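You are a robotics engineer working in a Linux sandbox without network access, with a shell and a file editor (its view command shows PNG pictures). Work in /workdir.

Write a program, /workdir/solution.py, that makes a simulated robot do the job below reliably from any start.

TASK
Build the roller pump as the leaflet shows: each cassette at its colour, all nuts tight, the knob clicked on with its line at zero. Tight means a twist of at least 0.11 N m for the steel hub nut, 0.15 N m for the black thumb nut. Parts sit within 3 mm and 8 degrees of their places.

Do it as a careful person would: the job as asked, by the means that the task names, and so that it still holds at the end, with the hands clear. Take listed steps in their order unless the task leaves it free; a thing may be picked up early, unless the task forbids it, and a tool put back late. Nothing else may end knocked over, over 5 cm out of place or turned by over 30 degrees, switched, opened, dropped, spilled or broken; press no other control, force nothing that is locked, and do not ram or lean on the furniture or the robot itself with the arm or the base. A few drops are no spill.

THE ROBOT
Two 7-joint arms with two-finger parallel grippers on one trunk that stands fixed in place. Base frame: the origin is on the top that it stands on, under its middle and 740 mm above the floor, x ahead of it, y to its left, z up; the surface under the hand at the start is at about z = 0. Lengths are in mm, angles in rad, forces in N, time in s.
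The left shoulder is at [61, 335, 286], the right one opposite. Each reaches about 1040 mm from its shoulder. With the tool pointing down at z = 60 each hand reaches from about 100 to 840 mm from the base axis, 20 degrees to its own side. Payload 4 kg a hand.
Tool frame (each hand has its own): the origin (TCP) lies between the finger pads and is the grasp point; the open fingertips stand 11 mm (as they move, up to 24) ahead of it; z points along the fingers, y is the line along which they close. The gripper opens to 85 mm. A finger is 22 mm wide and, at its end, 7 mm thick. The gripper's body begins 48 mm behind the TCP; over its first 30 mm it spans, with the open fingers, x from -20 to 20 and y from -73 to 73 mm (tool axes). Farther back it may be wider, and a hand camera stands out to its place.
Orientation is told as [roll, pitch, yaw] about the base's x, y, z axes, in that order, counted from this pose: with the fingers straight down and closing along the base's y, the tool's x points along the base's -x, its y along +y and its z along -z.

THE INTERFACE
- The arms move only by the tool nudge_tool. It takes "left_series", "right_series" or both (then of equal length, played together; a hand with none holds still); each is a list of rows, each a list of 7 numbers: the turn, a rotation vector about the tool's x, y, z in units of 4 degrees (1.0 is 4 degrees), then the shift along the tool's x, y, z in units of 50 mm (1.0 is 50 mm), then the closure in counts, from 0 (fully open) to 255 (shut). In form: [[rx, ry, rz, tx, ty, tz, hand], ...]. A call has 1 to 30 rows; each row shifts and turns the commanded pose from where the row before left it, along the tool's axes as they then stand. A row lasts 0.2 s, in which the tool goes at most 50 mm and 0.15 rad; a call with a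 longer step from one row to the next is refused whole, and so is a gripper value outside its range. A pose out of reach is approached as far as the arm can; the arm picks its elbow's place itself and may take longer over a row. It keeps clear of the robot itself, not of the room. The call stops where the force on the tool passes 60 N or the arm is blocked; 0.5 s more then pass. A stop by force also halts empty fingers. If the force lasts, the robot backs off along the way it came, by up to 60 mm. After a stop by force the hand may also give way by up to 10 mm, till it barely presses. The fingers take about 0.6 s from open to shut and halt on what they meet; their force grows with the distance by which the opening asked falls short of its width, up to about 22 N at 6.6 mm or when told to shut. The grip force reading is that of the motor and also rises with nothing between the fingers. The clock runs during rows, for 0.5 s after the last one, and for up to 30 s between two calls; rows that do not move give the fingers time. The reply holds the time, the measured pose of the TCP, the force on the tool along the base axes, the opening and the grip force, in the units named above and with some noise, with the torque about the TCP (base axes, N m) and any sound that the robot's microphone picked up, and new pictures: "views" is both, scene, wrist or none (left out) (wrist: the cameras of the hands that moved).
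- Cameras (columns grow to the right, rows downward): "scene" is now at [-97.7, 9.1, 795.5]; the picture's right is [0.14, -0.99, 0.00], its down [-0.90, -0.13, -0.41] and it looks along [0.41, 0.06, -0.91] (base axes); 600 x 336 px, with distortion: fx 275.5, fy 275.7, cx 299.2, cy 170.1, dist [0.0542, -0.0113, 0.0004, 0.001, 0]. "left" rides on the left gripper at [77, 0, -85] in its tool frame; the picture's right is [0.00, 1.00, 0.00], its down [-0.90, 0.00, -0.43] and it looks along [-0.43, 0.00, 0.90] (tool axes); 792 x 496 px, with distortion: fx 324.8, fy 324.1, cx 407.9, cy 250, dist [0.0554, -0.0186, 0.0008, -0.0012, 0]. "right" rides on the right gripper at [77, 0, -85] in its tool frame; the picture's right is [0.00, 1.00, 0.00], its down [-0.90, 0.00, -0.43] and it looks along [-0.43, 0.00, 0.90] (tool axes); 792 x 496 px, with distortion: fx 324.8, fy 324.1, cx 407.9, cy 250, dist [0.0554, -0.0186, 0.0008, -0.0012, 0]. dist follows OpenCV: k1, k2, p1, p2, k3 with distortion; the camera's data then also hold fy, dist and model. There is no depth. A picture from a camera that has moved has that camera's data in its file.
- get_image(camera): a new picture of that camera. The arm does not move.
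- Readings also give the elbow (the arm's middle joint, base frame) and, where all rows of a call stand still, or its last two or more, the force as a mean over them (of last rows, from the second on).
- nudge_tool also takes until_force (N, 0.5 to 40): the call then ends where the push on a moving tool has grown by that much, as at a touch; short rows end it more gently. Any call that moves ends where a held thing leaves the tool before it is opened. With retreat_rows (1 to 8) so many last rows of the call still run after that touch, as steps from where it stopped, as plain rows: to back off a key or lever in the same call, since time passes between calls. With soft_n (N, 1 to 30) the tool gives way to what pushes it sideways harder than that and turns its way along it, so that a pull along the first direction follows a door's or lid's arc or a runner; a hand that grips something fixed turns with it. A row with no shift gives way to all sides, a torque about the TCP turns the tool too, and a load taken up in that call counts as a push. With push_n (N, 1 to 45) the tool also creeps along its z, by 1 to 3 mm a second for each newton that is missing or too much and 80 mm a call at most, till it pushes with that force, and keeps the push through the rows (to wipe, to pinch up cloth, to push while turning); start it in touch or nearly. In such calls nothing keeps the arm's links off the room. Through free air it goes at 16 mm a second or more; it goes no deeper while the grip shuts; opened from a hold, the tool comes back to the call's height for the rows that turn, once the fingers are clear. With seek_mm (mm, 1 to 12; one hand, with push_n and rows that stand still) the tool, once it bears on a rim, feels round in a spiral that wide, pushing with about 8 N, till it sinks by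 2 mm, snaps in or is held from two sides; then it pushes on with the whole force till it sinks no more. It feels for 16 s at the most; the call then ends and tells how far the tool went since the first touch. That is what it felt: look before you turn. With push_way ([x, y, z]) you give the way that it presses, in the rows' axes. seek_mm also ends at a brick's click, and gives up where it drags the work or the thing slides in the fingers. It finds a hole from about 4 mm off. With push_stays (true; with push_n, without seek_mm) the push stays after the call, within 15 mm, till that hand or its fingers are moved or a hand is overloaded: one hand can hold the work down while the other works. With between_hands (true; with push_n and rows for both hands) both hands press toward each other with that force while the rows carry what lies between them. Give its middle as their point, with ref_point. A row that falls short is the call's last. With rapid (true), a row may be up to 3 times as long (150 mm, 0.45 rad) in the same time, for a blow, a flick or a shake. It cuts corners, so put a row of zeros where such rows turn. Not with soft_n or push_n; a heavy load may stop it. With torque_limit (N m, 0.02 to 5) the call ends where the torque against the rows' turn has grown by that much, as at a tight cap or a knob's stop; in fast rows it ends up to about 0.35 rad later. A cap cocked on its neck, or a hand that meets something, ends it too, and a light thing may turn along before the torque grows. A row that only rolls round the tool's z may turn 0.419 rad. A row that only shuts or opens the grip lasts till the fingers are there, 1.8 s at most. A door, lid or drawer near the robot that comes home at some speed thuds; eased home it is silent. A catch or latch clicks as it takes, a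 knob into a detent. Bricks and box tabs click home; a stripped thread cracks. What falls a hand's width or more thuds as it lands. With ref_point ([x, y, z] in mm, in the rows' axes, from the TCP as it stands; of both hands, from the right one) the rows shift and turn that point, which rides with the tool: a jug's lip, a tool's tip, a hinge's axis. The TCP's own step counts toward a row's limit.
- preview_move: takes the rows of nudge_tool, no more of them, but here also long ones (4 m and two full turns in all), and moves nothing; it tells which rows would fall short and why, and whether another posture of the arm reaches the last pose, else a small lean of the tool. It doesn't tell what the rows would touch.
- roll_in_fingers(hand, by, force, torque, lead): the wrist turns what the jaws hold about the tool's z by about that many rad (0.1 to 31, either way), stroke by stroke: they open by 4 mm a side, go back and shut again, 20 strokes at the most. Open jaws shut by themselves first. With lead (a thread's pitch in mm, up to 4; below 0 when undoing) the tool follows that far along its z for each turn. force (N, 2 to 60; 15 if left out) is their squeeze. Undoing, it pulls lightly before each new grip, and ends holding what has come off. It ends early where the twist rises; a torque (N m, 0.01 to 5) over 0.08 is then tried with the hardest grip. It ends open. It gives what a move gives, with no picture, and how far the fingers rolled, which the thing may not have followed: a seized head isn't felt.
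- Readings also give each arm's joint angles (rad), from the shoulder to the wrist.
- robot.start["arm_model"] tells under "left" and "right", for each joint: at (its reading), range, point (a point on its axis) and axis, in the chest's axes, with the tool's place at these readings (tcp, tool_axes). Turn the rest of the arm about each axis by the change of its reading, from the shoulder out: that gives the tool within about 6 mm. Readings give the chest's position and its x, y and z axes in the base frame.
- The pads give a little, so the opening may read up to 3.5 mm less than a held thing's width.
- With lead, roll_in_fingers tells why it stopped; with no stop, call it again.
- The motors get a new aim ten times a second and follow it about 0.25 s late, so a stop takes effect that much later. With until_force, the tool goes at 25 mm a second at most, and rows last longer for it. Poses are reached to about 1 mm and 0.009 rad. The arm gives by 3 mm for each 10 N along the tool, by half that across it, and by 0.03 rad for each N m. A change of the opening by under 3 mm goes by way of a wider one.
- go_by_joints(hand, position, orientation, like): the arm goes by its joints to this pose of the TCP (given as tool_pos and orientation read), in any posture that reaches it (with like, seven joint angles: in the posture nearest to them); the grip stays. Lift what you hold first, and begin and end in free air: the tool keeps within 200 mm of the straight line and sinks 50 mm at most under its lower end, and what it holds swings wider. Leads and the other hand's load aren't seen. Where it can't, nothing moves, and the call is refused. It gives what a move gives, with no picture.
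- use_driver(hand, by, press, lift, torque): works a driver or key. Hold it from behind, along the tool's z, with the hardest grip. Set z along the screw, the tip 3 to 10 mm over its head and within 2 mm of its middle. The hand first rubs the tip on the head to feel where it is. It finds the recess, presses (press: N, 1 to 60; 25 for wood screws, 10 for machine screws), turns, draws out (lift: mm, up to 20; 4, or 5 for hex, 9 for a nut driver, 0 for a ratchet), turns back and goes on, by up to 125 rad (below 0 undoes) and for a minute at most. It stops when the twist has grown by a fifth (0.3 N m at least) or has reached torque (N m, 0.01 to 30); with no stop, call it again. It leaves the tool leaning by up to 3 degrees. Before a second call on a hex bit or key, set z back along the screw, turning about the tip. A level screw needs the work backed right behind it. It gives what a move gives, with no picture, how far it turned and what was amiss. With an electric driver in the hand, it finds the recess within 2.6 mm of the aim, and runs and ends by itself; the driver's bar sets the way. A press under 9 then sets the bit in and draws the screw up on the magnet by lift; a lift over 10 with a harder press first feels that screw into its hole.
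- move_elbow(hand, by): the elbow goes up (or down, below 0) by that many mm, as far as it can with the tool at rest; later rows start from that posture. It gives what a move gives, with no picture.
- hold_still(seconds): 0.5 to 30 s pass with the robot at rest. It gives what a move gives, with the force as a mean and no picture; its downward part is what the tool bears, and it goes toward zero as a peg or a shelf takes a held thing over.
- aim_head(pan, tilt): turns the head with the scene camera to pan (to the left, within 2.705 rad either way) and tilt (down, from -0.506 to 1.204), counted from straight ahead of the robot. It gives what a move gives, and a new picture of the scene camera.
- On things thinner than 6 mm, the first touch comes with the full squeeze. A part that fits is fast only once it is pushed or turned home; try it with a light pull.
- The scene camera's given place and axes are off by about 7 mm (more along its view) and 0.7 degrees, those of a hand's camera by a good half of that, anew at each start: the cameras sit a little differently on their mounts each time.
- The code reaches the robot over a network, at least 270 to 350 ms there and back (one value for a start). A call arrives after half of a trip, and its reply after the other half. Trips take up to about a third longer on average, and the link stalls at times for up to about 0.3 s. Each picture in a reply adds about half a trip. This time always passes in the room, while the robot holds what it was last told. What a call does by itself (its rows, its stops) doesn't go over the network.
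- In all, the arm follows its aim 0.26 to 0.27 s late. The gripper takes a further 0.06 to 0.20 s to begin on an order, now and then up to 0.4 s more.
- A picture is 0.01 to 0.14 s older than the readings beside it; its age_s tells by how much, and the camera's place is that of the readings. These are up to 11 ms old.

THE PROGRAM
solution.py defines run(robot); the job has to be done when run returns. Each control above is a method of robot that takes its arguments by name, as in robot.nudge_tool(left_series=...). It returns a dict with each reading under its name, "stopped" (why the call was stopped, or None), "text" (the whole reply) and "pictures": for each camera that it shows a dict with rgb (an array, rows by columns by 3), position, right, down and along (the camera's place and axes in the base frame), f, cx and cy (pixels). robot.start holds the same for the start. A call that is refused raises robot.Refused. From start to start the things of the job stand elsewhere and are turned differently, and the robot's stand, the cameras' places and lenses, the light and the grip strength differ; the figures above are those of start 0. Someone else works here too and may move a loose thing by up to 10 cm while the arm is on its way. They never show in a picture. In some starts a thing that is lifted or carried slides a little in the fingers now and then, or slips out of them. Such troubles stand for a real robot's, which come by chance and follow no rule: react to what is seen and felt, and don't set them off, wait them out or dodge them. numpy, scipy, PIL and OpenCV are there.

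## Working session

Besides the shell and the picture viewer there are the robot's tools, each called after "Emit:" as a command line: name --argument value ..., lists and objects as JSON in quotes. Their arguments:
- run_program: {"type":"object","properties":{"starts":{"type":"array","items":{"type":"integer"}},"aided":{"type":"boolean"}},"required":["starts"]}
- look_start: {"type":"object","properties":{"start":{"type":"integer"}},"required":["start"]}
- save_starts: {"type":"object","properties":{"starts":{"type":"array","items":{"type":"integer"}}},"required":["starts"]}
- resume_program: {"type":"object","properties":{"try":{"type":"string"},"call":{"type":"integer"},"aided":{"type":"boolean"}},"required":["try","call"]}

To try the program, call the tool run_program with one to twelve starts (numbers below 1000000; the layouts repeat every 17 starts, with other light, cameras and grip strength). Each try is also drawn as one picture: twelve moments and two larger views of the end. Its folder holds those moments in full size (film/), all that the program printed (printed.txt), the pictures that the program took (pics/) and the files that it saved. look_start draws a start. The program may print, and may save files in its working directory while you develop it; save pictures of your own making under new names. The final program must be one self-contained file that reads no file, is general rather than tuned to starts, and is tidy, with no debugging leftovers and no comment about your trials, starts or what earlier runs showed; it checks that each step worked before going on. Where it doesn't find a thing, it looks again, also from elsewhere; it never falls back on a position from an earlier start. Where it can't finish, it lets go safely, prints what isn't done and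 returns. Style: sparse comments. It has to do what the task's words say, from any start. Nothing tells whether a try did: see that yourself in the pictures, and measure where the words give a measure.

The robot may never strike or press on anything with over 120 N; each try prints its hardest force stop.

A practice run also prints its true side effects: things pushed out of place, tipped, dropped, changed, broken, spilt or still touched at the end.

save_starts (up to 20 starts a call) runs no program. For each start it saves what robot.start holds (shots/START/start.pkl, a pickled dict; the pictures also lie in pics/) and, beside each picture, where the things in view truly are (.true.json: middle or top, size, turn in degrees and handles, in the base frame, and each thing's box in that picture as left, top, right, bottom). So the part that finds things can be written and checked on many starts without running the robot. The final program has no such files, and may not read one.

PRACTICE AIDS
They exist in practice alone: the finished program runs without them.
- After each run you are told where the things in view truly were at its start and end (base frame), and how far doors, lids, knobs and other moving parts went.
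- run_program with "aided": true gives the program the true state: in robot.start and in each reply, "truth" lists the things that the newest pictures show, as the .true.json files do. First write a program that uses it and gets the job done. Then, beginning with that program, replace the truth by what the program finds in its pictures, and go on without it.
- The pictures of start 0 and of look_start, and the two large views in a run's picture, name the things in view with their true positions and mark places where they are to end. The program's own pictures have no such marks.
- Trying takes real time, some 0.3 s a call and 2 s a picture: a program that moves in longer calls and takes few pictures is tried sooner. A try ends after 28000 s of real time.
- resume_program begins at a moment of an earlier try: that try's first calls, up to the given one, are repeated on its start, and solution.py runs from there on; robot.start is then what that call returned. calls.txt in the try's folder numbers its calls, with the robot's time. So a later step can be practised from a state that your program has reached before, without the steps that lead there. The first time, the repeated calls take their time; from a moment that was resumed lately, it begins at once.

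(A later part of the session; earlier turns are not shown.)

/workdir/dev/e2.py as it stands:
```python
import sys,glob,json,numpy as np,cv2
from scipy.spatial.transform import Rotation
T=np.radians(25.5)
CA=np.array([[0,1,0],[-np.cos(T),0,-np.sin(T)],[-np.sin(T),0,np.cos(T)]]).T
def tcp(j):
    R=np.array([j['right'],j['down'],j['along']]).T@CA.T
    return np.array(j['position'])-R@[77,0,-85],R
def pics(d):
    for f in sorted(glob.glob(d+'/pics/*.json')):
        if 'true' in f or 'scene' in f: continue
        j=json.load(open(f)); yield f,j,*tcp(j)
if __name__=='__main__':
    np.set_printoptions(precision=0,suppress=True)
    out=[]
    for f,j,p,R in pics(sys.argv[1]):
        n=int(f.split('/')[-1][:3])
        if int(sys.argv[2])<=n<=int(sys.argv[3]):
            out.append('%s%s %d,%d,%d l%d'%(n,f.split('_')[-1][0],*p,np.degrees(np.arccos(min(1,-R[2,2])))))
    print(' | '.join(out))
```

View /tmp/r4.png

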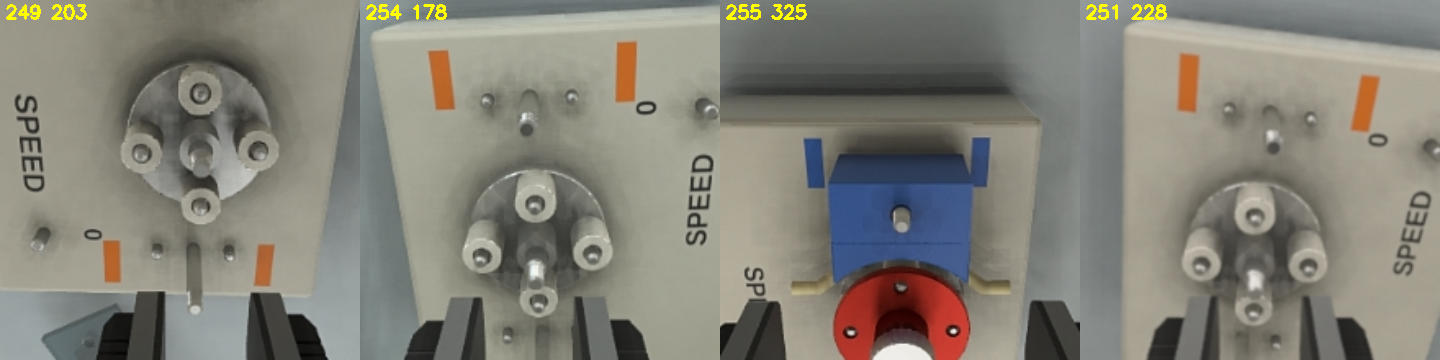

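View /workdir/runs/039_start256/film.png

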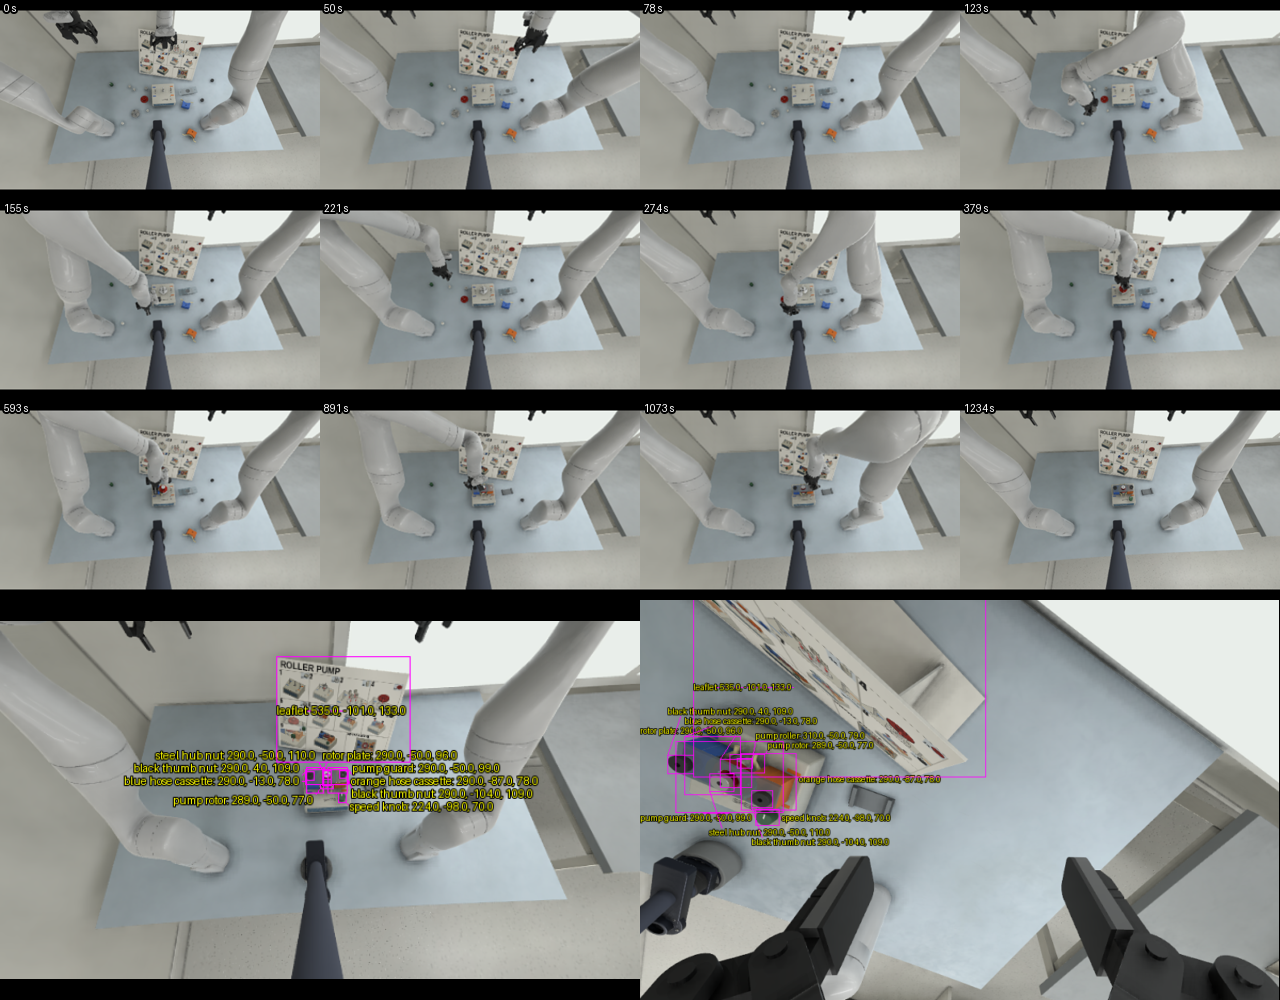

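```bash
cd /workdir/dev; python e2.py ../runs/039_start255 226 262; echo; python e2.py ../runs/039_start257 200 290; echo; python e2.py ../runs/039_start256 0 500; sed -n 2184,2198p ../solution.py; sed -n 2235,2290p ../solution.py
```

```text
226l 349,327,29 l0 | 229l 337,-22,169 l0 | 237l 340,-22,125 l0 | 242l 338,-22,192 l0 | 244l 483,394,132 l0 | 246l 482,397,46 l0 | 249l 484,398,32 l0 | 255l 337,-2,169 l0 | 262l 339,-2,143 l0

202l 340,-219,187 l0 | 207r 274,-401,128 l23 | 209r 259,-360,45 l23 | 214r 256,-356,32 l23 | 219r 255,-554,57 l23 | 228r 255,-543,135 l0 | 230r 255,-545,46 l0 | 234r 254,-545,30 l0 | 238r 339,-201,165 l0 | 245r 340,-199,141 l0 | 251r 338,-200,209 l0 | 253r 340,-199,195 l0 | 255r 339,-200,195 l0 | 259r 338,-200,196 l0 | 261r 341,-200,196 l0 | 264r 339,-199,208 l0 | 266r 375,-59,133 l0 | 268r 377,-58,42 l0 | 271r 377,-59,26 l0 | 274r 341,-197,162 l0 | 282r 339,-200,138 l0

0l 432,331,359 l0 | 0r 456,-55,272 l0 | 8l 474,258,316 l0 | 11l 243,69,314 l0 | 13l 379,331,315 l0 | 17r 453,-398,312 l0 | 20r 286,-555,316 l0 | 22r 374,-272,314 l0 | 25r 244,-67,313 l0 | 28r 322,-60,151 l0 | 30r 297,-10,151 l0 | 36r 247,-35,151 l0 | 41l 261,-77,152 l0 | 43l 316,-72,152 l0 | 46l 310,-15,152 l0 | 50r 151,149,122 l0 | 53r 152,150,59 l0 | 59r 152,150,20 l0 | 63r 289,-51,156 l0 | 69r 289,-50,137 l0 | 75r 289,-51,178 l0 | 79l 167,66,134 l0 | 81l 166,67,52 l0 | 86l 166,66,29 l0 | 90l 311,-50,166 l0 | 93l 310,-48,126 l0 | 99l 311,-47,189 l0 | 101l 339,162,134 l0 | 103l 338,162,51 l0 | 108l 338,163,29 l0 | 112l 287,-25,166 l0 | 115l 289,-27,124 l0 | 121l 290,-26,188 l0 | 124l 367,196,135 l0 | 127l 367,198,51 l0 | 130l 366,197,29 l0 | 134l 268,-48,163 l0 | 139l 268,-49,124 l0 | 145l 267,-48,188 l0 | 148r 110,220,126 l11 | 151r 95,231,51 l11 | 154r 91,232,30 l12 | 158r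 138,49,54 l12 | 167l 133,52,133 l0 | 169l 133,51,52 l0 | 172l 134,51,29 l0 | 175l 291,-70,164 l0 | 180l 290,-70,126 l0 | 185l 289,-70,189 l0 | 188l 259,88,137 l0 | 191l 260,90,47 l0 | 194l 258,89,30 l0 | 197l 290,-48,167 l0 | 204l 290,-48,142 l0 | 208l 290,-48,142 l0 | 213l 290,-49,208 l0 | 216l 345,75,132 l0 | 218l 345,74,47 l0 | 221l 345,74,27 l0 | 224l 292,-48,162 l0 | 230l 290,-48,138 l0 | 241l 290,-48,219 l1 | 243l 187,-201,139 l0 | 245l 186,-201,65 l0 | 249l 185,-200,34 l0 | 252l 288,3,170 l0 | 256l 290,3,146 l0 | 262l 289,3,185 l0 | 265l 15,-190,151 l11 | 267l 5,-205,71 l12 | 270l 2,-209,49 l11 | 274l 282,157,73 l11 | 282l 283,151,139 l0 | 284l 283,153,67 l0 | 287l 284,152,34 l0 | 290l 290,-99,169 l0 | 294l 290,-99,145 l0 | 300l 290,-99,183 l0 | 302l 301,-234,137 l0 | 304l 301,-230,49 l0 | 307l 300,-232,32 l0 | 310l 290,-49,161 l0 | 314l 289,-48,137 l0 | 320l 290,-47,204 l0 | 323r 383,-433,129 l0 | 325r 383,-436,45 l0 | 328r 383,-435,26 l0 | 334r 336,-127,249 l0 | 336r 347,-272,108 l0 | 338r 348,-272,106 l0 | 342l 348,-271,131 l0 | 344l 348,-271,47 l0 | 347l 348,-271,27 l0 | 350l 290,5,164 l0 | 357l 290,5,138 l0 | 368l 290,4,221 l1 | 372r 273,-329,124 l24 | 374r 241,-329,47 l23 | 379r 232,-328,28 l24 | 383r 340,-351,53 l24 | 389r 334,-349,130 l0 | 391r 334,-350,45 l0 | 394r 334,-349,26 l0 | 398r 288,-103,162 l0 | 403r 289,-103,138 l0 | 413r 289,-103,217 l1 | 418l 393,339,133 l0 | 420l 392,335,51 l0 | 424l 392,336,28 l0 | 427l 224,-96,164 l0 | 434l 223,-96,105 l0 | 439l 222,-96,180 l0
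        raise Trouble(f'the {seat.kind.name} does not go on')

    def tighten(self, arm, seat, rise):
        """Turns a nut that stands this high over its seat until the twist rises."""
        post = self.bench.place_of(seat).raised(rise)
        arm.settle(Pose(post.pos, about_z(yaw_and_lean(arm.pose.axes)[0])) * seat.kind.grips[0].tool(0), 0.6, 3)
        for _ in range(4):
            arm.note(self.robot.roll_in_fingers(hand=arm.name, by=2 * TAU, force=15, torque=seat.torque, lead=1.0))
            arm.aim_jaws(arm.width)
            if 'torque asked for' in (arm.reply['stopped'] or ''):
                return
            if arm.reply['stopped']:
                break
        raise Trouble(f'the {seat.kind.name} does not get tight')

                    break
        self.begun = None
        return None

    def mount(self, step):
        """Fills one of a step's open seats."""
        bench = self.bench
        if self.leaflet_in_doubt:
            bench.place_leaflet(list(self.look_from(self.lookouts(LOOKOUTS))))
        for arm in self.arms:
            if arm.load:
                self.set_down(arm)
        if self.drive_lost:
            self.find_drive_again()
        again = self.begun and self.take_up_again()
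        if again:
            arm, seat, rise = again
            grip = seat.kind.grips[0]
            tool = grip.tool(grip.turns[0])
            goal = self.seat_pose(arm, seat, grip.width, tool).raised(rise) * tool
            arm.aim_jaws(grip.width + SPREAD)
            self.go(arm, goal.raised(90))
            if seat.torque and arm.feel(goal, 6, step=10):
                raise Trouble(f'the fingers met something at the {seat.kind.name}')
        else:
            arm, seat = self.fetch(step)
            self.put_on(arm, seat)
            rise = seat.entry - 0.5
        if seat.torque:
            self.tighten(arm, seat, rise)
        if seat.torque or not again:
            arm.move(arm.pose.raised(90))
        if seat.kind is KNOB:
            self.click_on(arm, seat)
        views = [arm.look()]
        if not self.sits_well(seat, self.on_post(views, seat, 0.6)):
            views += self.look_at(Part(seat.kind, bench.place_of(seat)))
            if not self.sits_well(seat, self.on_post(views, seat, 0.6)):
                raise Trouble(f'the {seat.kind.name} does not sit well')
        seat.filled, self.begun = True, None


def run(robot):
    job = Job(robot)
    try:
        job.build()
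    except (Stuck, robot.Refused) as reason:
        print(f'Cannot go on: {reason}')
    finally:
        job.withdraw()
    undone = [seat.kind.name for seat in job.bench.seats if not seat.filled]
    print(f"Not fitted, or not tight: {', '.join(undone)}" if undone else 'The pump is built.')
```

```bash
cd /workdir/runs; python - <<'E'
import cv2,numpy as np
t=[]
for f in ['039_start255/pics/242_left','039_start256/pics/328_right','039_start256/pics/336_right','039_start257/pics/251_right','039_start257/pics/253_right','039_start257/pics/264_right']:
    im=cv2.resize(cv2.imread(f+'.png')[60:400,238:578],(450,450)); cv2.putText(im,f[9:12]+' '+f.split('/')[-1],(5,18),0,0.6,(0,255,255),2); t.append(im)
cv2.imwrite('/tmp/r5.png',np.vstack([np.hstack(t[:3]),np.hstack(t[3:])]))
E
cd /workdir; md5sum solution.py dev/final_v4.py runs/039_start248/solution.py; grep -n "open(\|import \|truth\|start [0-9]" solution.py; grep -c "#" solution.py; wc -l solution.py
```

```text
0f5e19074b992a6128ede8521b13f431  solution.py
0f5e19074b992a6128ede8521b13f431  dev/final_v4.py
0f5e19074b992a6128ede8521b13f431  runs/039_start248/solution.py
2:from contextlib import suppress
3:from copy import copy
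4:from functools import cached_property
5:from itertools import accumulate, chain, islice, product
7:import cv2
8:import numpy as np
9:from scipy.spatial import cKDTree
10:from scipy.spatial.transform import Rotation
1789:    def lower_and_open(self, arm):
24
2286 solution.py
```

View /tmp/r5.png

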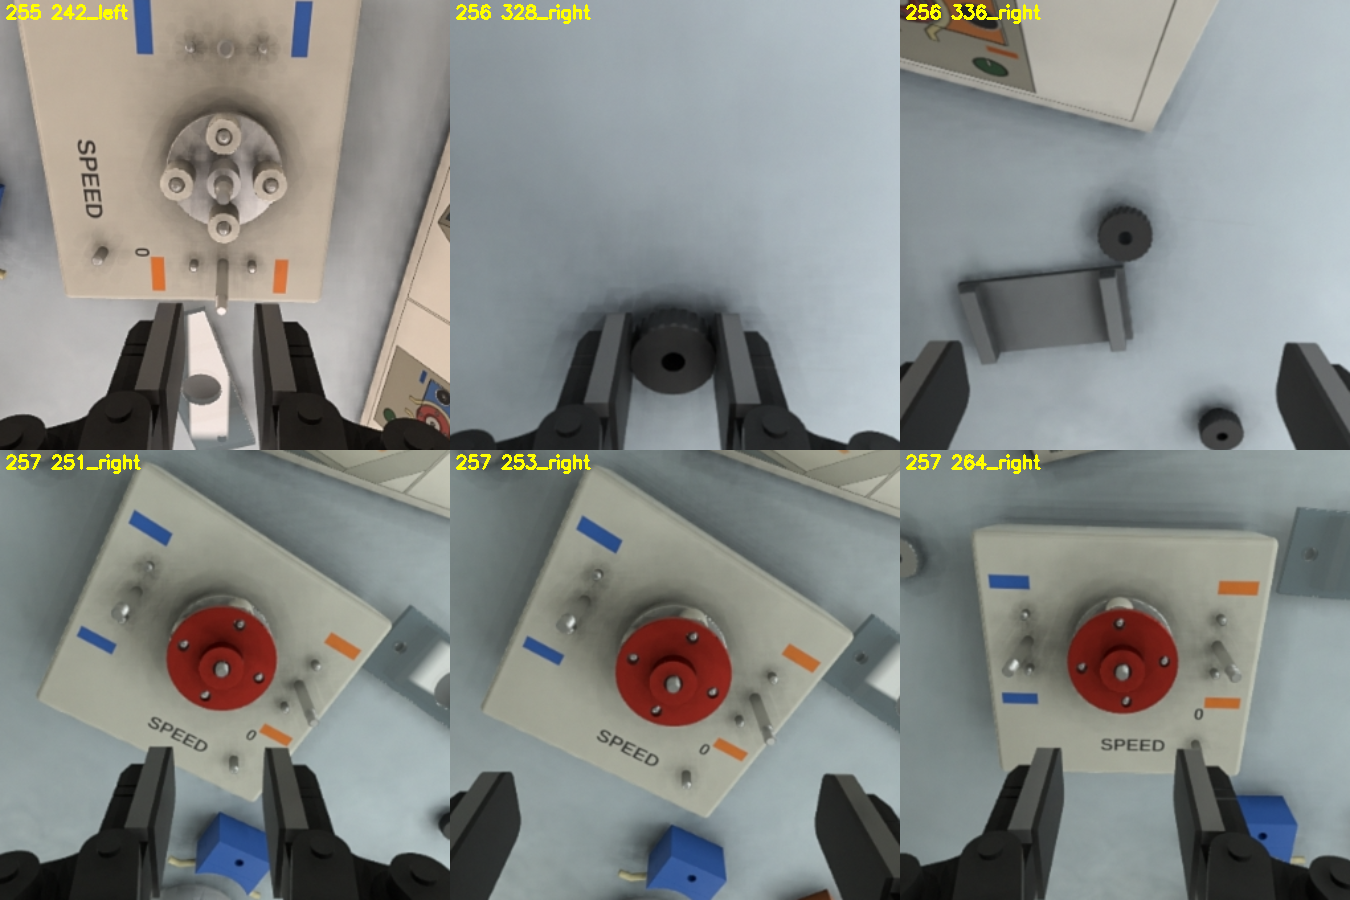

